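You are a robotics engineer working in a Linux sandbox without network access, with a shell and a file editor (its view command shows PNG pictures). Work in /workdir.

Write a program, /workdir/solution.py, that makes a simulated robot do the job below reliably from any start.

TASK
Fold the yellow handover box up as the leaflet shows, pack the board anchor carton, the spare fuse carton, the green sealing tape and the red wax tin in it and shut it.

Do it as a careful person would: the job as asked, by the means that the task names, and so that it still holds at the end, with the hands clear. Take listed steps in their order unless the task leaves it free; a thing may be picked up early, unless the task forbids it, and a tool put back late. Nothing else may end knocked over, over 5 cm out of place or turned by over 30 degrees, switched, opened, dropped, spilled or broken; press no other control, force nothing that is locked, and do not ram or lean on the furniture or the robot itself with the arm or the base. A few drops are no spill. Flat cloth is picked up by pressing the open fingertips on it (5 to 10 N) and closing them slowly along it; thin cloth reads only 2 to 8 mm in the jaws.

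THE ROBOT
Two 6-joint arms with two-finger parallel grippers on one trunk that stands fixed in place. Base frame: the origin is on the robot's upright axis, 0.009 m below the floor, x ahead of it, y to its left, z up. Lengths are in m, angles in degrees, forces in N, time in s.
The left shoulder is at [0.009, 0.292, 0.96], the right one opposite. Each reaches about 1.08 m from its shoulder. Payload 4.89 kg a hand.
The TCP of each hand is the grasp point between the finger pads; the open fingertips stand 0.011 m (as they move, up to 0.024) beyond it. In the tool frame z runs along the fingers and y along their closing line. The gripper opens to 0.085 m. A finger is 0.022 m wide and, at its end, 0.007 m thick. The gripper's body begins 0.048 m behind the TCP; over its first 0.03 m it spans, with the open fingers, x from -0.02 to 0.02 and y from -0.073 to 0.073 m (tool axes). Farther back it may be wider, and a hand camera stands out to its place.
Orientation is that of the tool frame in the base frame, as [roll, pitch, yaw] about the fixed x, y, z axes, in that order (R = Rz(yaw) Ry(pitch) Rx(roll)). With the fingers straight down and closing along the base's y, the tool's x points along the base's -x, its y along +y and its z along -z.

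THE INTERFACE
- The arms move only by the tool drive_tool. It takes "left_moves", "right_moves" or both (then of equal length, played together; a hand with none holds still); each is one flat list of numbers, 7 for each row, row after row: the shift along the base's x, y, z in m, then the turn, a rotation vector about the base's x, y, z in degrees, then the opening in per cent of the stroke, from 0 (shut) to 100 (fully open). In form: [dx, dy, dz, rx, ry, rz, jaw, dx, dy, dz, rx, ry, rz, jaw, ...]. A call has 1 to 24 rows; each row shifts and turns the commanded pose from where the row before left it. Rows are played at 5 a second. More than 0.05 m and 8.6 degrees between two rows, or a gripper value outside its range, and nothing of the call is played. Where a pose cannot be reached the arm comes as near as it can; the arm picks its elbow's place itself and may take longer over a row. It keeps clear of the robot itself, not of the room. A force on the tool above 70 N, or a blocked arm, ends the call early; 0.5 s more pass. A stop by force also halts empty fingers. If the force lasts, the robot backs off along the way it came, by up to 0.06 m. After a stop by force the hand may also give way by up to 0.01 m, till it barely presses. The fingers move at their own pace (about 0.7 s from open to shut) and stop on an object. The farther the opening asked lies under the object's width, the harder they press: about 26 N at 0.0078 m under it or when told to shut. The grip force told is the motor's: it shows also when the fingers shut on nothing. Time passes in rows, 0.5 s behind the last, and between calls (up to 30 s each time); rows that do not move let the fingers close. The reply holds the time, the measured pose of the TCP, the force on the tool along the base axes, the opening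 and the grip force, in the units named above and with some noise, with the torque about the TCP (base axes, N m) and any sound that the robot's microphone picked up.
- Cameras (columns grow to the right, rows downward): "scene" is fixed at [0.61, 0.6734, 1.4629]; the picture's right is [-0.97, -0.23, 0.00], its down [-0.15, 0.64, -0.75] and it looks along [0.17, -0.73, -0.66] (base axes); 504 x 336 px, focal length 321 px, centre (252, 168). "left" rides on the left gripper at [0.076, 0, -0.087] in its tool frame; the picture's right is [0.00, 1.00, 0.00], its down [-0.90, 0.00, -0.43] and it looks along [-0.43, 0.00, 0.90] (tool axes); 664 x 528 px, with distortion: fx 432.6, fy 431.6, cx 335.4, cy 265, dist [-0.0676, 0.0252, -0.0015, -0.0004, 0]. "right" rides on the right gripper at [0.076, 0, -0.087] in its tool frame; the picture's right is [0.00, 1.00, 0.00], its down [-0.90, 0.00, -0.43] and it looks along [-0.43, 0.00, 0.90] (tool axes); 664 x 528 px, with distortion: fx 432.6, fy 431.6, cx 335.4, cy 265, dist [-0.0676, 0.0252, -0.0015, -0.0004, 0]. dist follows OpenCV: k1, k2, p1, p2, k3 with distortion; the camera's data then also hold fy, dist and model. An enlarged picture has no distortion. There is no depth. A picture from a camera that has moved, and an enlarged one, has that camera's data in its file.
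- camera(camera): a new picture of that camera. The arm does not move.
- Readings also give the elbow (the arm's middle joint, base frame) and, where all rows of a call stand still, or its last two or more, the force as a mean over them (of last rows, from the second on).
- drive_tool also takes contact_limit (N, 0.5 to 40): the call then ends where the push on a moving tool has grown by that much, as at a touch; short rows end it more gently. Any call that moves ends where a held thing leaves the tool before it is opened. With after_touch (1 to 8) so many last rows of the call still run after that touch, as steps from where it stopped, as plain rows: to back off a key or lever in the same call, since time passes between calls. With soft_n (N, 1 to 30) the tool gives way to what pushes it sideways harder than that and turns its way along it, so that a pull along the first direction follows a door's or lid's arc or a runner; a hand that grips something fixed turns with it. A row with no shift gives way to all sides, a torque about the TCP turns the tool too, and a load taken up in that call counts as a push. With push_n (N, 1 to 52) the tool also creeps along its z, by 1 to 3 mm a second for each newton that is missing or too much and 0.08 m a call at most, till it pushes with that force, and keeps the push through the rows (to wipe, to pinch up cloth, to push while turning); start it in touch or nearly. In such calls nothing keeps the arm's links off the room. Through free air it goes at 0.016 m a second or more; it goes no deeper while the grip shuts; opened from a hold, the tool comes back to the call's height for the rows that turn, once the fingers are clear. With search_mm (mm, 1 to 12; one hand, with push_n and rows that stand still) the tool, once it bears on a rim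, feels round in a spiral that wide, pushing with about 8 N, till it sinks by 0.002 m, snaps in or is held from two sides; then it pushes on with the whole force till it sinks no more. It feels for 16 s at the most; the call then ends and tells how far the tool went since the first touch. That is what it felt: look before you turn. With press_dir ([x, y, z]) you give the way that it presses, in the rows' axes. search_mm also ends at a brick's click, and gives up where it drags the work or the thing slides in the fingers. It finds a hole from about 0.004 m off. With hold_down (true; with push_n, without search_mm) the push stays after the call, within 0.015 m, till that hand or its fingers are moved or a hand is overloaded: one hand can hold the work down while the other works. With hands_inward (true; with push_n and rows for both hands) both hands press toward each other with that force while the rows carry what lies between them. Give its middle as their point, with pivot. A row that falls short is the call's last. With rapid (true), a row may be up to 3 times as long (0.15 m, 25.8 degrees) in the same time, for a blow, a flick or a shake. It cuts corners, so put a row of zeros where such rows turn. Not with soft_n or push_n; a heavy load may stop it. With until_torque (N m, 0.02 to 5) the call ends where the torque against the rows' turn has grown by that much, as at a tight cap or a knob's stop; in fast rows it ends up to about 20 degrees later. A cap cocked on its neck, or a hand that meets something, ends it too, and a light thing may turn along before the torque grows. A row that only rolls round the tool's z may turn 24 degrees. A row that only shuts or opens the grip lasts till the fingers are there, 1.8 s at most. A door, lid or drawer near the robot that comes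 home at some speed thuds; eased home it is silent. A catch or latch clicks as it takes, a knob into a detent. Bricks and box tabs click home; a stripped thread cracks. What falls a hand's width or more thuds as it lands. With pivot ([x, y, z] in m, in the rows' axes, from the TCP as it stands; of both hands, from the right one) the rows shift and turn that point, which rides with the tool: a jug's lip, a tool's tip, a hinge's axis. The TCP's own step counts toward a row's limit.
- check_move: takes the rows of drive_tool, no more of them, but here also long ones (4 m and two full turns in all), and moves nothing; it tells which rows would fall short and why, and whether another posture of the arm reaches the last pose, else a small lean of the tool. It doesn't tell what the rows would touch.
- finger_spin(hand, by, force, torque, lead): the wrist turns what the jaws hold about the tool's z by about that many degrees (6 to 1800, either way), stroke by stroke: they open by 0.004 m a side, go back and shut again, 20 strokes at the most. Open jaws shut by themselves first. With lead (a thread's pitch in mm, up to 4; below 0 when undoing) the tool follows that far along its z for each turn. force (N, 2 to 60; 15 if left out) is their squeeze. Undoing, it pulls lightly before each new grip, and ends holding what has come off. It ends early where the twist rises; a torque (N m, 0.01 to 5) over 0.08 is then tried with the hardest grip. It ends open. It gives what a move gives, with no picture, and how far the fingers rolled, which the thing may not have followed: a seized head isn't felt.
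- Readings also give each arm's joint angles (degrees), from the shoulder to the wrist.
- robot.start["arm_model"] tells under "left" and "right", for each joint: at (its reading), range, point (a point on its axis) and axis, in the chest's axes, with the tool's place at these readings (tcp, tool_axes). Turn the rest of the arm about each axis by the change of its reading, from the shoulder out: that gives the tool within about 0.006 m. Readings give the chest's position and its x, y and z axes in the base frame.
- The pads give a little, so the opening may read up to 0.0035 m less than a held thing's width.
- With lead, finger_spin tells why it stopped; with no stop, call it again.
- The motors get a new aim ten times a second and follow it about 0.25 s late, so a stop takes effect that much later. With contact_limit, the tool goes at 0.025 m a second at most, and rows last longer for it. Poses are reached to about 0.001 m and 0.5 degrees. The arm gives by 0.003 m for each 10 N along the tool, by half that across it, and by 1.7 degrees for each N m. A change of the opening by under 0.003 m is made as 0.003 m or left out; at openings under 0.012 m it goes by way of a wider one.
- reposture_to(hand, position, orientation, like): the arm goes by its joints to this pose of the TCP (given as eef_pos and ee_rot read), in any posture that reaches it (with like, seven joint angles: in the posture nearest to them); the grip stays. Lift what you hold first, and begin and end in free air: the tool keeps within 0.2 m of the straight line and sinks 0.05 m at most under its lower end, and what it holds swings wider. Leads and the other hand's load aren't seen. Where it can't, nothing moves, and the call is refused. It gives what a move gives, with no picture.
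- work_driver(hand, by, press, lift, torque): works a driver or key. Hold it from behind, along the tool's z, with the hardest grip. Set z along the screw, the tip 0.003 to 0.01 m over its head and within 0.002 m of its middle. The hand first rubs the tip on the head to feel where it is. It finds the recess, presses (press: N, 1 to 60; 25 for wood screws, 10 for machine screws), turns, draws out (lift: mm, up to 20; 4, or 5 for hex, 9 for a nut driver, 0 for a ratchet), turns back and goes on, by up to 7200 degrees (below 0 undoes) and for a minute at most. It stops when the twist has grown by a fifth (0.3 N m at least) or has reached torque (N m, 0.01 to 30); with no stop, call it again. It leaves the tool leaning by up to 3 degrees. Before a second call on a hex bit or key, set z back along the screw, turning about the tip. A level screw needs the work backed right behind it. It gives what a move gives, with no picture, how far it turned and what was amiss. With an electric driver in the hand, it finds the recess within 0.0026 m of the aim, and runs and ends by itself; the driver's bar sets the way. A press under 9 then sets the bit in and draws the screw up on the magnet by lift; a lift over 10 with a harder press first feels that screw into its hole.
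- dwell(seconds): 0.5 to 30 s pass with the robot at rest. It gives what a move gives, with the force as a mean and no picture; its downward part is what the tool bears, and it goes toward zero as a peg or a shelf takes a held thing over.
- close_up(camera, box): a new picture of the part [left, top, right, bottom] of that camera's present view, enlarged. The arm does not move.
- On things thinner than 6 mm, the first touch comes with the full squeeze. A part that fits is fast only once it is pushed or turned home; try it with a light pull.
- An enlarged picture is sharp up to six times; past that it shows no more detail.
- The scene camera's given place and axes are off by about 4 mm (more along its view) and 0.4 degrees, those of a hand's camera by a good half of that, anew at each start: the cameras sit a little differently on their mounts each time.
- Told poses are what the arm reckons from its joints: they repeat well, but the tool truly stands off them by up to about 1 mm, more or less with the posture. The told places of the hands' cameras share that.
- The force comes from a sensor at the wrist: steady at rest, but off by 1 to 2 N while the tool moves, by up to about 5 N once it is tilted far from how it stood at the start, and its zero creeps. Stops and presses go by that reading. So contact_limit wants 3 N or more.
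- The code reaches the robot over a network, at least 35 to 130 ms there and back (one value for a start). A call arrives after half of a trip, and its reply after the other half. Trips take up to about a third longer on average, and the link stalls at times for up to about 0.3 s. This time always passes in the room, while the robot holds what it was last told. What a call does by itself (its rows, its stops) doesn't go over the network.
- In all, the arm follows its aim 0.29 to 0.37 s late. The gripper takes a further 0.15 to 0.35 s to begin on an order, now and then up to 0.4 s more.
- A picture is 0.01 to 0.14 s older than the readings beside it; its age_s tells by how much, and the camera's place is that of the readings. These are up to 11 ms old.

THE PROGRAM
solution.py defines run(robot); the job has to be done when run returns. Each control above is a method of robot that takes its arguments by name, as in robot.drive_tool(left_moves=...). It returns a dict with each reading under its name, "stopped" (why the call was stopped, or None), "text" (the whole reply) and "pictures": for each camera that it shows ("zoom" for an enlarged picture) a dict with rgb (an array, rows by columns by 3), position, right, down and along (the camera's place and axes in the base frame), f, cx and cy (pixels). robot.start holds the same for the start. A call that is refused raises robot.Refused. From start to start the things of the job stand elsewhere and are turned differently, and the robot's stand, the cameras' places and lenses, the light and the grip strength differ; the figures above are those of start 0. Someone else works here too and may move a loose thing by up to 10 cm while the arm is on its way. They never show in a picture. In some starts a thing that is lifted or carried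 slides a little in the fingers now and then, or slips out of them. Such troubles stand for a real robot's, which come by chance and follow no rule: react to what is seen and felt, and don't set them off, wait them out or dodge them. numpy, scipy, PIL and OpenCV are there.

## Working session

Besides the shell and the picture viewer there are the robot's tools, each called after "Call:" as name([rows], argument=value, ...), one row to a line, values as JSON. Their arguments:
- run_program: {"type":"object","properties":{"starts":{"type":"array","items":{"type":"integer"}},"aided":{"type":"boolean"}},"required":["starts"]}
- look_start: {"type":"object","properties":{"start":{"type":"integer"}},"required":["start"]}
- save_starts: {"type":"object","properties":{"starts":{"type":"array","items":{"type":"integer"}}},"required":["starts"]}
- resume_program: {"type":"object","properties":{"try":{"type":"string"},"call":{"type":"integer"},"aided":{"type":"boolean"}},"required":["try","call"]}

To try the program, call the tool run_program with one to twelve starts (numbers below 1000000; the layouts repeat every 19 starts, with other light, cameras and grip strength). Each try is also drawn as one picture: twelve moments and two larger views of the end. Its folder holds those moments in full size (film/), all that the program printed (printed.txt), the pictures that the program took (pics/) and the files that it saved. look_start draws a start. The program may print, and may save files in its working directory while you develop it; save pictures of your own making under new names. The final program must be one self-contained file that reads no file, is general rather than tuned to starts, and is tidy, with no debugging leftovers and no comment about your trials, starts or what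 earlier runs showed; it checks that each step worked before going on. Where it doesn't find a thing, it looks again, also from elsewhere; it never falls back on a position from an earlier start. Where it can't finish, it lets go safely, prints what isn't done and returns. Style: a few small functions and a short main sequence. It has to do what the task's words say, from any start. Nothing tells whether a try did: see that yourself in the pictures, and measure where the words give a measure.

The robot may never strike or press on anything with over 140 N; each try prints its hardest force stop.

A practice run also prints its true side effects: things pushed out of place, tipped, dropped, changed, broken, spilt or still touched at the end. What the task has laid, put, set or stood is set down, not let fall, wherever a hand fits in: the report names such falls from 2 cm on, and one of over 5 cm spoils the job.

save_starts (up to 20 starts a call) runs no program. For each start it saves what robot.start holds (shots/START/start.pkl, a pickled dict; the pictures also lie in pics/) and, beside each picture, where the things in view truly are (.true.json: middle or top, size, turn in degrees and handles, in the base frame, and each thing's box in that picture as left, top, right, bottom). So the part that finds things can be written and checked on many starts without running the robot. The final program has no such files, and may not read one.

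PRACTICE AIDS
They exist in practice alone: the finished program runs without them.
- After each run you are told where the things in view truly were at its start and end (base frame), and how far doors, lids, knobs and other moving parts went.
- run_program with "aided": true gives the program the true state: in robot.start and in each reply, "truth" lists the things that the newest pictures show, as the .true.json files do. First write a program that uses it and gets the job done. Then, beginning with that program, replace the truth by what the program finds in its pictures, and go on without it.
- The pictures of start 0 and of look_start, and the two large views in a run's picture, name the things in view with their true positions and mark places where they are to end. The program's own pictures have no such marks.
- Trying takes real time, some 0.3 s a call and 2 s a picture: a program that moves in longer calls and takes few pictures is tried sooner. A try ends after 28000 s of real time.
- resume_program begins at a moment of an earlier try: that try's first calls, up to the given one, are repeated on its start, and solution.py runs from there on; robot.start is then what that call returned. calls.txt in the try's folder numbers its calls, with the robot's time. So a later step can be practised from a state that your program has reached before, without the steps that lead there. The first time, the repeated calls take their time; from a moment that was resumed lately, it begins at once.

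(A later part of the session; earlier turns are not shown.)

Call:
run_program(starts=[0,1,3,9,12], aided=true)

```text
start 0: the program ran to its end; ended at 933 s after 522 calls; force stops 0; side effects: spares is still touched; spares lid is still touched; picture: runs/041_start0/film.png
truly, at the start (base frame, m): yellow handover box middle [0.763, -0.014, 0.755], turned -22.0 degrees; board anchor carton middle [0.739, -0.327, 0.776], turned 46.0 degrees; yellow handover box inside top [0.764, -0.012, 0.757], turned -22.0 degrees; spare fuse carton middle [0.739, -0.459, 0.776], turned 52.0 degrees; green sealing tape middle [0.804, -0.383, 0.775], turned 49.0 degrees; red wax tin middle [0.674, -0.403, 0.776], turned 49.0 degrees; yellow handover box left side middle [0.654, 0.031, 0.755], turned to 0.0 degrees (shut 90.0, open 0.0); yellow handover box left back ear middle [0.7, 0.144, 0.755], turned to 0.0 degrees (shut 90.0, open 0.0); yellow handover box left front ear middle [0.608, -0.082, 0.755], turned to -0.0 degrees (shut 90.0, open 0.0); spares board middle [0.739, -0.393, 0.76], turned 49.0 degrees; yellow handover box back wall middle [0.81, 0.1, 0.755], turned to -0.0 degrees (shut 90.0, open 0.0); yellow handover box front wall middle [0.716, -0.128, 0.755], turned to -0.0 degrees (shut 90.0, open 0.0); yellow handover box left lid wing middle [0.756, 0.254, 0.755], turned to 0.0 degrees (shut 90.0, open 0.0); yellow handover box wall top middle [0.705, -0.155, 0.755], turned to -0.0 degrees (shut 90.0, open 0.0); yellow handover box inner wall middle [0.694, -0.183, 0.755], turned to -0.0 degrees (shut 90.0, open 0.0)
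truly, at the end (base frame, m): yellow handover box middle [0.72, 0.017, 0.755], turned -21.0 degrees; board anchor carton middle [0.739, -0.327, 0.776], turned 46.0 degrees; spare fuse carton middle [0.739, -0.459, 0.776], turned 52.0 degrees; green sealing tape middle [0.804, -0.383, 0.775], turned 49.0 degrees; red wax tin middle [0.674, -0.403, 0.776], turned 49.0 degrees; yellow handover box back wall middle [0.764, 0.133, 0.755], turned to -0.0 degrees (shut 90.0, open 0.0); yellow handover box right back ear middle [0.813, 0.086, 0.782], turned to 80.8 degrees (shut 90.0, open 0.0); yellow handover box left back ear middle [0.696, 0.132, 0.782], turned to 80.3 degrees (shut 90.0, open 0.0); yellow handover box left lid wing middle [0.706, 0.285, 0.755], turned to 0.0 degrees (shut 90.0, open 0.0); yellow handover box lid middle [0.806, 0.243, 0.755], turned to 0.0 degrees (shut 90.0, open 0.0); yellow handover box lid flap middle [0.847, 0.349, 0.756], turned to 0.6 degrees (shut 90.0, open 0.0); yellow handover box right lid wing middle [0.888, 0.215, 0.776], turned to 91.2 degrees (shut 90.0, open 0.0); yellow handover box right side middle [0.805, -0.015, 0.782], turned to 89.0 degrees (shut 90.0, open 0.0); yellow handover box left side middle [0.634, 0.05, 0.782], turned to 89.0 degrees (shut 90.0, open 0.0); yellow handover box inner wall middle [0.687, -0.066, 0.783], turned to 92.2 degrees (shut 90.0, open 0.0); yellow handover box wall top middle [0.686, -0.07, 0.809], turned to 87.0 degrees (shut 90.0, open 0.0)
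truly, parts that move: yellow handover box left side turns from 90 (shut) to 0 (open) degrees: 0 at the start, 0 to 160.3 on the way, 89 at the end; yellow handover box left back ear turns from 90 (shut) to 0 (open) degrees: 0 at the start, -76.2 to 139.5 on the way, 80.3 at the end; yellow handover box left front ear turns from 90 (shut) to 0 (open) degrees: -0 at the start, -76.3 to 139.8 on the way, 89.6 at the end; yellow handover box back wall turns from 90 (shut) to 0 (open) degrees: -0 at the start, -0.9 to 89.5 on the way, -0 at the end; yellow handover box front wall turns from 90 (shut) to 0 (open) degrees: -0 at the start, -0.1 to 91 on the way, 89.5 at the end; yellow handover box left lid wing turns from 90 (shut) to 0 (open) degrees: 0 at the start, 0 to 0.1 on the way, 0 at the end; yellow handover box wall top turns from 90 (shut) to 0 (open) degrees: -0 at the start, -0 to 98.3 on the way, 87 at the end; yellow handover box inner wall turns from 90 (shut) to 0 (open) degrees: -0 at the start, -3.8 to 109.2 on the way, 92.2 at the end
FAILED fold_wings Failed('a panel could not be folded')

start 1: the program ran to its end; ended at 524 s after 277 calls; force stops 0; side effects: spares is still touched; spares inner is still touched; picture: runs/041_start1/film.png
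truly, at the start (base frame, m): yellow handover box middle [0.822, 0.123, 0.743], turned -19.0 degrees; board anchor carton middle [0.85, -0.219, 0.764], turned 39.0 degrees; yellow handover box inside top [0.823, 0.125, 0.744], turned -19.0 degrees; spare fuse carton middle [0.833, -0.349, 0.763], turned 45.0 degrees; green sealing tape middle [0.907, -0.283, 0.763], turned 42.0 degrees; red wax tin middle [0.776, -0.285, 0.763], turned 42.0 degrees; yellow handover box left front ear middle [0.671, 0.046, 0.743], turned to -0.0 degrees (shut 90.0, open 0.0); yellow handover box left side middle [0.71, 0.162, 0.743], turned to 0.0 degrees (shut 90.0, open 0.0); yellow handover box left back ear middle [0.75, 0.278, 0.743], turned to 0.0 degrees (shut 90.0, open 0.0); yellow handover box front wall middle [0.782, 0.007, 0.743], turned to -0.0 degrees (shut 90.0, open 0.0); yellow handover box wall top middle [0.773, -0.022, 0.743], turned to -0.0 degrees (shut 90.0, open 0.0); yellow handover box inner wall middle [0.763, -0.049, 0.743], turned to -0.0 degrees (shut 90.0, open 0.0); spares board middle [0.841, -0.284, 0.747], turned 42.0 degrees; yellow handover box back wall middle [0.862, 0.24, 0.743], turned to -0.0 degrees (shut 90.0, open 0.0)
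truly, at the end (base frame, m): yellow handover box middle [0.772, 0.141, 0.743], turned -21.0 degrees; board anchor carton middle [0.85, -0.219, 0.764], turned 39.0 degrees; yellow handover box inside top [0.772, 0.143, 0.744], turned -21.0 degrees; spare fuse carton middle [0.833, -0.349, 0.763], turned 45.0 degrees; green sealing tape middle [0.907, -0.283, 0.763], turned 42.0 degrees; red wax tin middle [0.776, -0.285, 0.763], turned 42.0 degrees; yellow handover box inner wall middle [0.715, -0.003, 0.802], turned to -1.3 degrees (shut 90.0, open 0.0); yellow handover box wall top middle [0.72, 0.008, 0.775], turned to 33.6 degrees (shut 90.0, open 0.0); yellow handover box front wall middle [0.728, 0.03, 0.757], turned to 33.0 degrees (shut 90.0, open 0.0); yellow handover box right side middle [0.858, 0.107, 0.769], turned to 86.5 degrees (shut 90.0, open 0.0); yellow handover box left side middle [0.685, 0.175, 0.769], turned to 86.3 degrees (shut 90.0, open 0.0); yellow handover box left front ear middle [0.676, 0.073, 0.771], turned to 80.7 degrees (shut 90.0, open 0.0); yellow handover box right back ear middle [0.867, 0.209, 0.771], turned to 81.1 degrees (shut 90.0, open 0.0); yellow handover box left back ear middle [0.747, 0.255, 0.771], turned to 81.4 degrees (shut 90.0, open 0.0); yellow handover box back wall middle [0.816, 0.256, 0.743], turned to 0.0 degrees (shut 90.0, open 0.0); yellow handover box right front ear middle [0.796, 0.027, 0.771], turned to 81.0 degrees (shut 90.0, open 0.0)
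truly, parts that move: yellow handover box left front ear turns from 90 (shut) to 0 (open) degrees: -0 at the start, -76.4 to 139.5 on the way, 80.7 at the end; yellow handover box left side turns from 90 (shut) to 0 (open) degrees: 0 at the start, 0 to 160.4 on the way, 86.3 at the end; yellow handover box left back ear turns from 90 (shut) to 0 (open) degrees: 0 at the start, -76.3 to 140.5 on the way, 81.4 at the end; yellow handover box front wall turns from 90 (shut) to 0 (open) degrees: -0 at the start, -0 to 34 on the way, 33 at the end; yellow handover box wall top turns from 90 (shut) to 0 (open) degrees: -0 at the start, -0 to 53.2 on the way, 33.6 at the end; yellow handover box inner wall turns from 90 (shut) to 0 (open) degrees: -0 at the start, -1.5 to 14.3 on the way, -1.3 at the end; yellow handover box back wall turns from 90 (shut) to 0 (open) degrees: -0 at the start, -0 to -0 on the way, 0 at the end; yellow handover box left lid wing turns from 90 (shut) to 0 (open) degrees: 0 at the start, 0 to 0 on the way, 0 at the end
FAILED raise_front Failed('the end of the card could not be gripped')

start 3: the program ran to its end; ended at 686 s after 382 calls; force stops 0; side effects: none; picture: runs/041_start3/film.png
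truly, at the start (base frame, m): yellow handover box middle [0.778, 0.196, 0.75], turned 13.0 degrees; board anchor carton middle [0.945, -0.137, 0.771], turned -52.0 degrees; yellow handover box inside top [0.778, 0.198, 0.752], turned 13.0 degrees; spare fuse carton middle [0.815, -0.117, 0.771], turned -46.0 degrees; green sealing tape middle [0.88, -0.193, 0.77], turned -49.0 degrees; red wax tin middle [0.88, -0.061, 0.771], turned -49.0 degrees; yellow handover box left side middle [0.663, 0.169, 0.75], turned to 0.0 degrees (shut 90.0, open 0.0); yellow handover box left back ear middle [0.635, 0.289, 0.75], turned to 0.0 degrees (shut 90.0, open 0.0); yellow handover box left front ear middle [0.691, 0.05, 0.75], turned to -0.0 degrees (shut 90.0, open 0.0); yellow handover box back wall middle [0.75, 0.316, 0.75], turned to -0.0 degrees (shut 90.0, open 0.0); yellow handover box left lid wing middle [0.617, 0.41, 0.75], turned to 0.0 degrees (shut 90.0, open 0.0); yellow handover box front wall middle [0.806, 0.076, 0.75], turned to -0.0 degrees (shut 90.0, open 0.0); yellow handover box wall top middle [0.813, 0.047, 0.75], turned to -0.0 degrees (shut 90.0, open 0.0); yellow handover box lid middle [0.722, 0.431, 0.75], turned to 0.0 degrees (shut 90.0, open 0.0); spares board middle [0.88, -0.127, 0.755], turned -49.0 degrees; yellow handover box inner wall middle [0.82, 0.019, 0.75], turned to -0.0 degrees (shut 90.0, open 0.0)
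truly, at the end (base frame, m): yellow handover box middle [0.779, 0.182, 0.75], turned -2.0 degrees; board anchor carton middle [0.945, -0.137, 0.771], turned -52.0 degrees; yellow handover box inside top [0.779, 0.184, 0.752], turned -2.0 degrees; spare fuse carton middle [0.815, -0.117, 0.771], turned -46.0 degrees; green sealing tape middle [0.88, -0.193, 0.77], turned -49.0 degrees; red wax tin middle [0.88, -0.061, 0.771], turned -49.0 degrees; yellow handover box left front ear middle [0.711, 0.088, 0.778], turned to 81.3 degrees (shut 90.0, open 0.0); yellow handover box inner wall middle [0.773, 0.044, 0.791], turned to 8.4 degrees (shut 90.0, open 0.0); yellow handover box left side middle [0.686, 0.186, 0.777], turned to 87.9 degrees (shut 90.0, open 0.0); yellow handover box front wall middle [0.774, 0.06, 0.755], turned to 10.1 degrees (shut 90.0, open 0.0); yellow handover box wall top middle [0.772, 0.034, 0.763], turned to 91.6 degrees (shut 90.0, open 0.0); yellow handover box right front ear middle [0.839, 0.081, 0.779], turned to 80.1 degrees (shut 90.0, open 0.0); yellow handover box right side middle [0.872, 0.178, 0.777], turned to 86.7 degrees (shut 90.0, open 0.0); yellow handover box left back ear middle [0.72, 0.283, 0.778], turned to 80.4 degrees (shut 90.0, open 0.0); yellow handover box right back ear middle [0.847, 0.277, 0.779], turned to 80.6 degrees (shut 90.0, open 0.0); yellow handover box back wall middle [0.784, 0.305, 0.75], turned to -0.0 degrees (shut 90.0, open 0.0)
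truly, parts that move: yellow handover box left side turns from 90 (shut) to 0 (open) degrees: 0 at the start, 0 to 160.7 on the way, 87.9 at the end; yellow handover box left back ear turns from 90 (shut) to 0 (open) degrees: 0 at the start, -77.3 to 140.3 on the way, 80.4 at the end; yellow handover box left front ear turns from 90 (shut) to 0 (open) degrees: -0 at the start, -77.3 to 140.8 on the way, 81.3 at the end; yellow handover box back wall turns from 90 (shut) to 0 (open) degrees: -0 at the start, -1.1 to 0.1 on the way, -0 at the end; yellow handover box left lid wing turns from 90 (shut) to 0 (open) degrees: 0 at the start, 0 to 0 on the way, 0 at the end; yellow handover box front wall turns from 90 (shut) to 0 (open) degrees: -0 at the start, -0.2 to 62.1 on the way, 10.1 at the end; yellow handover box wall top turns from 90 (shut) to 0 (open) degrees: -0 at the start, -0.2 to 152.2 on the way, 91.6 at the end; yellow handover box lid turns from 90 (shut) to 0 (open) degrees: 0 at the start, 0 to 0.2 on the way, 0.1 at the end
FAILED lock_front Failed('the tabs did not click')

start 9: the program ran to its end; ended at 248 s after 164 calls; force stops 0; side effects: spares is still touched; picture: runs/041_start9/film.png
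truly, at the start (base frame, m): yellow handover box middle [0.735, 0.304, 0.746], turned -16.0 degrees; board anchor carton middle [0.78, -0.023, 0.767], turned 57.0 degrees; yellow handover box inside top [0.735, 0.306, 0.748], turned -16.0 degrees; spare fuse carton middle [0.806, -0.152, 0.767], turned 63.0 degrees; green sealing tape middle [0.855, -0.065, 0.766], turned 60.0 degrees; red wax tin middle [0.731, -0.11, 0.767], turned 60.0 degrees; yellow handover box left front ear middle [0.588, 0.219, 0.746], turned to -0.0 degrees (shut 90.0, open 0.0); yellow handover box left side middle [0.621, 0.337, 0.746], turned to 0.0 degrees (shut 90.0, open 0.0); yellow handover box front wall middle [0.701, 0.186, 0.746], turned to -0.0 degrees (shut 90.0, open 0.0); yellow handover box left back ear middle [0.655, 0.455, 0.746], turned to 0.0 degrees (shut 90.0, open 0.0); yellow handover box wall top middle [0.693, 0.157, 0.746], turned to -0.0 degrees (shut 90.0, open 0.0); yellow handover box inner wall middle [0.684, 0.129, 0.746], turned to 0.0 degrees (shut 90.0, open 0.0); yellow handover box back wall middle [0.769, 0.423, 0.746], turned to -0.0 degrees (shut 90.0, open 0.0); spares board middle [0.793, -0.087, 0.751], turned 60.0 degrees; yellow handover box right front ear middle [0.814, 0.154, 0.746], turned to -0.0 degrees (shut 90.0, open 0.0); yellow handover box right side middle [0.848, 0.272, 0.746], turned to 0.0 degrees (shut 90.0, open 0.0)
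truly, at the end (base frame, m): yellow handover box middle [0.718, 0.29, 0.746], turned -16.0 degrees; board anchor carton middle [0.78, -0.023, 0.767], turned 57.0 degrees; yellow handover box inside top [0.719, 0.291, 0.748], turned -16.0 degrees; spare fuse carton middle [0.806, -0.152, 0.767], turned 63.0 degrees; green sealing tape middle [0.855, -0.065, 0.766], turned 60.0 degrees; yellow handover box front wall middle [0.684, 0.171, 0.746], turned to 0.0 degrees (shut 90.0, open 0.0); yellow handover box left side middle [0.605, 0.322, 0.746], turned to 0.0 degrees (shut 90.0, open 0.0); yellow handover box wall top middle [0.676, 0.142, 0.746], turned to -0.0 degrees (shut 90.0, open 0.0); yellow handover box left back ear middle [0.639, 0.44, 0.746], turned to 0.0 degrees (shut 90.0, open 0.0); yellow handover box right side middle [0.806, 0.264, 0.773], turned to 91.1 degrees (shut 90.0, open 0.0); yellow handover box inner wall middle [0.668, 0.114, 0.746], turned to -0.0 degrees (shut 90.0, open 0.0); yellow handover box right front ear middle [0.791, 0.148, 0.773], turned to -38.9 degrees (shut 90.0, open 0.0); yellow handover box back wall middle [0.752, 0.408, 0.746], turned to 0.0 degrees (shut 90.0, open 0.0); yellow handover box left front ear middle [0.571, 0.204, 0.746], turned to -0.0 degrees (shut 90.0, open 0.0); yellow handover box left lid wing middle [0.682, 0.555, 0.746], turned to 0.0 degrees (shut 90.0, open 0.0); yellow handover box right back ear middle [0.856, 0.371, 0.773], turned to -38.9 degrees (shut 90.0, open 0.0)
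truly, parts that move: yellow handover box left front ear turns from 90 (shut) to 0 (open) degrees: -0 at the start, -0 to -0 on the way, -0 at the end; yellow handover box left side turns from 90 (shut) to 0 (open) degrees: 0 at the start, 0 to 0 on the way, 0 at the end; yellow handover box front wall turns from 90 (shut) to 0 (open) degrees: -0 at the start, -0 to -0 on the way, 0 at the end; yellow handover box left back ear turns from 90 (shut) to 0 (open) degrees: 0 at the start, 0 to 0 on the way, 0 at the end; yellow handover box wall top turns from 90 (shut) to 0 (open) degrees: -0 at the start, -0 to -0 on the way, -0 at the end; yellow handover box inner wall turns from 90 (shut) to 0 (open) degrees: 0 at the start, 0 to 0 on the way, -0 at the end; yellow handover box back wall turns from 90 (shut) to 0 (open) degrees: -0 at the start, -0 to -0 on the way, 0 at the end; yellow handover box right front ear turns from 90 (shut) to 0 (open) degrees: -0 at the start, -73.5 to -0 on the way, -38.9 at the end
FAILED raise_sides Failed('a panel could not be folded')

start 12: the program ran to its end; ended at 669 s after 383 calls; force stops 0; side effects: none; picture: runs/041_start12/film.png
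truly, at the start (base frame, m): yellow handover box middle [0.778, 0.253, 0.75], turned 24.0 degrees; board anchor carton middle [0.797, -0.259, 0.771], turned -129.0 degrees; yellow handover box inside top [0.777, 0.255, 0.751], turned 24.0 degrees; spare fuse carton middle [0.787, -0.127, 0.77], turned -123.0 degrees; green sealing tape middle [0.728, -0.208, 0.77], turned -126.0 degrees; red wax tin middle [0.856, -0.178, 0.77], turned -126.0 degrees; yellow handover box left side middle [0.67, 0.205, 0.75], turned to 0.0 degrees (shut 90.0, open 0.0); yellow handover box left back ear middle [0.62, 0.317, 0.75], turned to 0.0 degrees (shut 90.0, open 0.0); yellow handover box back wall middle [0.727, 0.366, 0.75], turned to -0.0 degrees (shut 90.0, open 0.0); spares board middle [0.792, -0.193, 0.754], turned -126.0 degrees; yellow handover box left front ear middle [0.72, 0.093, 0.75], turned to -0.0 degrees (shut 90.0, open 0.0); yellow handover box left lid wing middle [0.579, 0.432, 0.75], turned to 0.0 degrees (shut 90.0, open 0.0); yellow handover box front wall middle [0.828, 0.141, 0.75], turned to -0.0 degrees (shut 90.0, open 0.0); yellow handover box lid middle [0.679, 0.473, 0.75], turned to -0.0 degrees (shut 90.0, open 0.0); yellow handover box right side middle [0.885, 0.302, 0.75], turned to -0.0 degrees (shut 90.0, open 0.0); yellow handover box right back ear middle [0.835, 0.414, 0.75], turned to 0.0 degrees (shut 90.0, open 0.0)
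truly, at the end (base frame, m): yellow handover box middle [0.752, 0.197, 0.75], turned 21.0 degrees; board anchor carton middle [0.797, -0.259, 0.771], turned -129.0 degrees; yellow handover box inside top [0.751, 0.198, 0.751], turned 21.0 degrees; spare fuse carton middle [0.787, -0.127, 0.77], turned -123.0 degrees; green sealing tape middle [0.728, -0.208, 0.77], turned -126.0 degrees; red wax tin middle [0.856, -0.178, 0.77], turned -126.0 degrees; yellow handover box left front ear middle [0.726, 0.085, 0.777], turned to 86.0 degrees (shut 90.0, open 0.0); yellow handover box inner wall middle [0.796, 0.078, 0.762], turned to 123.3 degrees (shut 90.0, open 0.0); yellow handover box front wall middle [0.795, 0.082, 0.753], turned to 7.6 degrees (shut 90.0, open 0.0); yellow handover box right front ear middle [0.855, 0.131, 0.784], turned to 80.2 degrees (shut 90.0, open 0.0); yellow handover box wall top middle [0.805, 0.055, 0.76], turned to 50.6 degrees (shut 90.0, open 0.0); yellow handover box left side middle [0.665, 0.164, 0.776], turned to 88.1 degrees (shut 90.0, open 0.0); yellow handover box right side middle [0.846, 0.232, 0.775], turned to 70.1 degrees (shut 90.0, open 0.0); yellow handover box left back ear middle [0.658, 0.266, 0.777], turned to 80.4 degrees (shut 90.0, open 0.0); yellow handover box right back ear middle [0.786, 0.314, 0.784], turned to 80.6 degrees (shut 90.0, open 0.0); yellow handover box back wall middle [0.708, 0.312, 0.75], turned to 0.0 degrees (shut 90.0, open 0.0)
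truly, parts that move: yellow handover box left side turns from 90 (shut) to 0 (open) degrees: 0 at the start, 0 to 160.7 on the way, 88.1 at the end; yellow handover box left back ear turns from 90 (shut) to 0 (open) degrees: 0 at the start, -77.4 to 140.4 on the way, 80.4 at the end; yellow handover box back wall turns from 90 (shut) to 0 (open) degrees: -0 at the start, -1 to -0 on the way, 0 at the end; yellow handover box left front ear turns from 90 (shut) to 0 (open) degrees: -0 at the start, -77.5 to 140.6 on the way, 86 at the end; yellow handover box left lid wing turns from 90 (shut) to 0 (open) degrees: 0 at the start, 0 to 0 on the way, -0 at the end; yellow handover box front wall turns from 90 (shut) to 0 (open) degrees: -0 at the start, -0.1 to 54.9 on the way, 7.6 at the end; yellow handover box lid turns from 90 (shut) to 0 (open) degrees: -0 at the start, -0 to 0.1 on the way, 0.1 at the end; yellow handover box right side turns from 90 (shut) to 0 (open) degrees: -0 at the start, -0 to 159.7 on the way, 70.1 at the end
FAILED lock_front Failed('the tabs did not click')
```

```bash
cd /workdir && ./sec 041/9 raise_sides 110 | sed -n '26,40p'; grep SHIFT runs/041_start{9,0}/log.txt; ./sec 041/0 fold_wings 110| sed -n '17,26p'; echo; ./sec 041/1 raise_front 120 | sed -n '10,44p'
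```

```text
102 L 109.3,45.9,80.0 g85.0 F -0.1,-0.9,0.3 | -1.2,-0.1,0.4 y0.3 rbe=-39 rfe=-39 rs=91 
104 L -107.9,44.9,74.1 g85.0 F 0.5,-0.4,0.1 | -1.2,-0.1,0.4 y0.3  
105 L -108.2,44.6,11.2 g85.0 F 0.0,-0.5,-0.2 | -1.2,-0.1,0.4 y0.3  
106 L -108.2,45.4,2.1 g85.0 F 0.1,-0.1,0.1 | -1.2,-0.1,0.4 y0.3  
107 L -107.9,45.5,-0.5 g85.4 F -34.8,2.2,7.5 | -1.2,-0.1,0.4 y0.3  
108 L -108.1,45.5,0.5 g85.4 F -16.9,1.7,1.2 | -1.2,-0.1,0.4 y0.3  
109 L -108.2,45.4,0.9 g85.4 F -14.6,2.5,-7.3 | -1.2,-0.1,0.4 y0.3  
110 L -103.6,45.0,11.2 g85.0 F 0.3,-0.0,-1.0 | -1.2,-0.1,0.4 y0.3  
111 L -100.0,45.2,19.1 g85.0 F 0.2,-0.5,-0.8 | -1.2,-0.1,0.4 y0.3  
112 L -95.0,44.9,26.4 g85.0 F 0.2,-0.3,-0.7 | -1.2,-0.1,0.4 y0.3  
113 L -89.5,45.6,32.1 g85.0 F -0.0,-0.6,-0.7 | -1.2,-0.1,0.4 y0.3  
114 L -83.2,44.9,36.7 g85.0 F -0.2,-0.5,-0.2 | -1.2,-0.1,0.4 y0.3  
115 L -76.2,45.0,40.6 g85.0 F -0.0,-0.3,-0.6 | -1.2,-0.1,0.4 y0.3  
117 L -86.0,45.0,56.8 g85.0 F 0.4,-0.1,-0.7 | -1.2,-0.1,0.4 y0.3  
119 L -107.4,44.8,74.6 g85.0 F 0.3,-0.2,-0.3 | -1.2,-0.1,0.4 y0.3  
runs/041_start9/log.txt:SHIFT -15,-25,0 reach [110, 100, 116, 19] edge [19, 65, 45]
runs/041_start9/log.txt:SHIFT 0,0,0 reach [105, 93, 114, 12] edge [24, 72, 49]
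runs/041_start0/log.txt:SHIFT -65,5,0 reach [27, 36, 152, 199] edge [26, 62, 61]
runs/041_start0/log.txt:SHIFT 0,0,0 reach [13, 20, 151, 194] edge [35, 77, 65]
runs/041_start0/log.txt:SHIFT 0,0,0 reach [57, 98, 13, 67] edge [38, 77, 168]
431 L 86.4,290.8,4.0 g85.6 F 14.5,3.1,0.9 | 0.0,-0.6,1.1 y0.4  
432 L 85.0,291.3,4.3 g85.6 F 15.2,3.9,-0.5 | 0.5,-0.7,1.1 y0.8  
433 L 84.3,291.5,6.6 g85.6 F 12.3,4.6,-0.9 | 0.3,-0.8,1.1 y0.9 rlw=3 
434 L 83.9,291.7,10.3 g85.6 F 12.7,4.8,-1.7 | 0.3,-0.8,1.1 y0.9 rlw=8 
435 L 82.5,291.7,15.2 g85.6 F 12.2,4.7,-2.4 | 0.3,-0.8,1.1 y0.9 rlw=14 
436 L 77.6,290.4,20.9 g84.8 F -0.6,1.4,-0.8 | 0.3,-0.8,1.1 y0.9 rlw=4 
437 L 73.4,290.2,24.7 g85.1 F 0.7,1.3,-0.9 | 0.3,-0.8,1.1 y0.9  
438 L 67.6,290.4,27.4 g85.1 F -0.4,1.2,-0.1 | 0.3,-0.8,1.1 y0.9  
439 L 63.1,289.8,30.2 g85.1 F -0.1,1.2,-0.3 | 0.3,-0.8,1.1 y0.9  
441 L 76.2,290.6,49.2 g85.1 F -0.4,0.8,-0.6 | 0.3,-0.8,1.1 y0.9  

205 R -17.6,-170.4,74.8 g84.9 F -0.7,-0.1,1.5 | -1.1,0.4,0.5 y0.4  
206 R -17.2,-169.9,11.3 g84.9 F -0.7,0.1,1.0 | -1.1,0.4,0.5 y0.4  
207 R -16.4,-171.0,4.5 g85.6 F -0.8,-1.7,7.1 | -1.1,0.4,0.5 y0.4  
208 R -16.3,-164.0,4.3 g85.6 F -2.2,-15.8,7.4 | -1.1,0.4,0.5 y0.4  
209 R -16.4,-163.9,4.3 g85.6 F -1.4,-15.5,6.2 | -1.1,0.4,0.5 y0.4  
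210 R -16.3,-163.4,9.6 g85.6 F -0.6,-13.7,1.5 | -1.2,0.6,0.5 y0.6 iw=3 wt=3 
211 R -16.7,-161.9,22.1 g85.6 F -0.4,-8.4,1.9 | -1.2,0.6,0.5 y0.6 fw=4 iw=5 wt=5 
212 R -16.7,-157.6,35.0 g85.6 F -0.6,-8.2,2.5 | -1.2,0.6,0.5 y0.6 fw=6 iw=10 wt=10 
213 R -16.8,-152.0,46.3 g85.6 F 0.3,-7.8,2.3 | -1.2,0.6,0.5 y0.6 fw=10 iw=13 wt=14 
214 R -16.6,-144.6,56.9 g85.6 F -1.1,-7.0,2.9 | -1.0,0.7,0.5 y0.4 fw=12 iw=14 wt=21 
215 R -17.1,-133.3,65.8 g84.9 F -0.9,0.5,0.8 | -1.0,0.7,0.5 y0.4 fw=0 iw=-2 wt=6 
216 R -17.0,-121.9,72.0 g84.9 F -0.5,0.0,0.7 | -1.0,0.7,0.5 y0.4  
218 R -17.1,-132.7,82.9 g84.9 F -0.6,0.3,0.8 | -1.0,0.7,0.5 y0.4  
219 R -17.1,-186.2,38.5 g84.9 F -1.4,0.6,2.8 | -1.2,0.6,0.5 y0.6  
220 R -17.5,-120.0,94.7 g84.9 F -1.4,-0.2,1.2 | -1.2,0.6,0.5 y0.6  
221 R -17.6,-152.1,68.3 g0.0 F -1.4,-0.6,1.8 | -1.2,0.6,0.5 y0.6  
223 R -17.4,-171.0,74.5 g84.9 F -1.1,0.5,1.1 | -1.2,0.6,0.5 y0.6  
224 R -18.4,-171.3,11.3 g84.9 F -1.2,-0.2,1.6 | -1.2,0.6,0.5 y0.6  
225 R -17.4,-171.4,4.4 g85.6 F -0.4,-0.7,6.6 | -1.2,0.6,0.5 y0.6  
226 R -18.0,-163.1,4.4 g85.6 F -3.6,-13.1,7.5 | -1.2,0.6,0.5 y0.6  
227 R -18.0,-163.0,4.4 g85.6 F -2.0,-14.6,6.4 | -1.0,0.7,0.5 y0.4  
228 R -17.7,-162.6,10.2 g85.6 F -2.0,-12.5,1.2 | -1.0,0.7,0.5 y0.4 iw=1 wt=9 
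229 R -17.9,-160.2,21.2 g85.6 F -0.1,-7.5,1.2 | -1.0,0.7,0.5 y0.4 iw=6 wt=16 
230 R -17.9,-155.2,33.4 g85.6 F -2.6,-7.8,2.6 | -1.0,0.7,0.5 y0.4 fw=2 iw=10 wt=21 
231 R -17.9,-149.3,44.4 g85.6 F -2.3,-7.2,3.4 | -1.0,0.7,0.5 y0.4 fw=5 iw=12 wt=25 
232 R -18.0,-141.3,54.4 g85.6 F -0.5,-5.6,3.2 | -0.8,0.8,0.5 y0.4 fw=8 iw=14 wt=32 
233 R -18.3,-131.0,62.5 g85.3 F -1.8,-4.7,2.9 | -0.8,0.8,0.5 y0.4 fw=10 wt=43 
234 R -18.2,-120.2,68.2 g85.3 F -1.8,-3.2,2.1 | -0.8,0.8,0.5 y0.4 fw=12 wt=52 
235 wait wt=53 
236 R -18.3,-133.6,82.7 g84.9 F -0.4,0.8,-0.3 | -0.8,0.8,0.5 y0.4 fw=0 iw=-0 wt=26 
237 R -18.2,-187.5,37.7 g84.9 F -1.1,-0.7,3.6 | -0.8,0.8,0.5 y0.4  
238 R -18.0,-120.8,94.6 g85.3 F -0.1,-1.6,1.4 | -0.8,0.8,0.5 y0.4 fw=28 iw=6 ls=88 wt=42 
239 R -18.3,-155.2,68.3 g7.1 F -2.9,-5.4,4.1 | -0.8,0.8,0.5 y0.4 fw=25 iw=4 wt=43 
241 R -18.1,-168.9,73.5 g84.9 F -0.7,-0.1,1.3 | -0.8,0.8,0.5 y0.4 fw=11 iw=1 wt=27 
242 R -17.9,-168.3,10.8 g84.9 F -0.4,0.5,1.6 | -0.8,0.8,0.5 y0.4  
```

```bash
cd /workdir; ls; cat parts; wc -l dev/*.py
```

```text
__pycache__
dev
ed.py
geo.py
lg
mk.py
mk.sh
mont.py
old
parts
pics
runs
sec
shots
solution.py
start0
tmp
core see plan items hold fold front lid pack shut
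  182 dev/core.py
   98 dev/dbg.py
  145 dev/fold.py
   93 dev/front.py
   68 dev/hold.py
   63 dev/items.py
   85 dev/lid.py
  120 dev/pack.py
  115 dev/plan.py
  170 dev/see.py
   53 dev/shut.py
   13 dev/y1.py
    1 dev/y2.py
 1206 total
```

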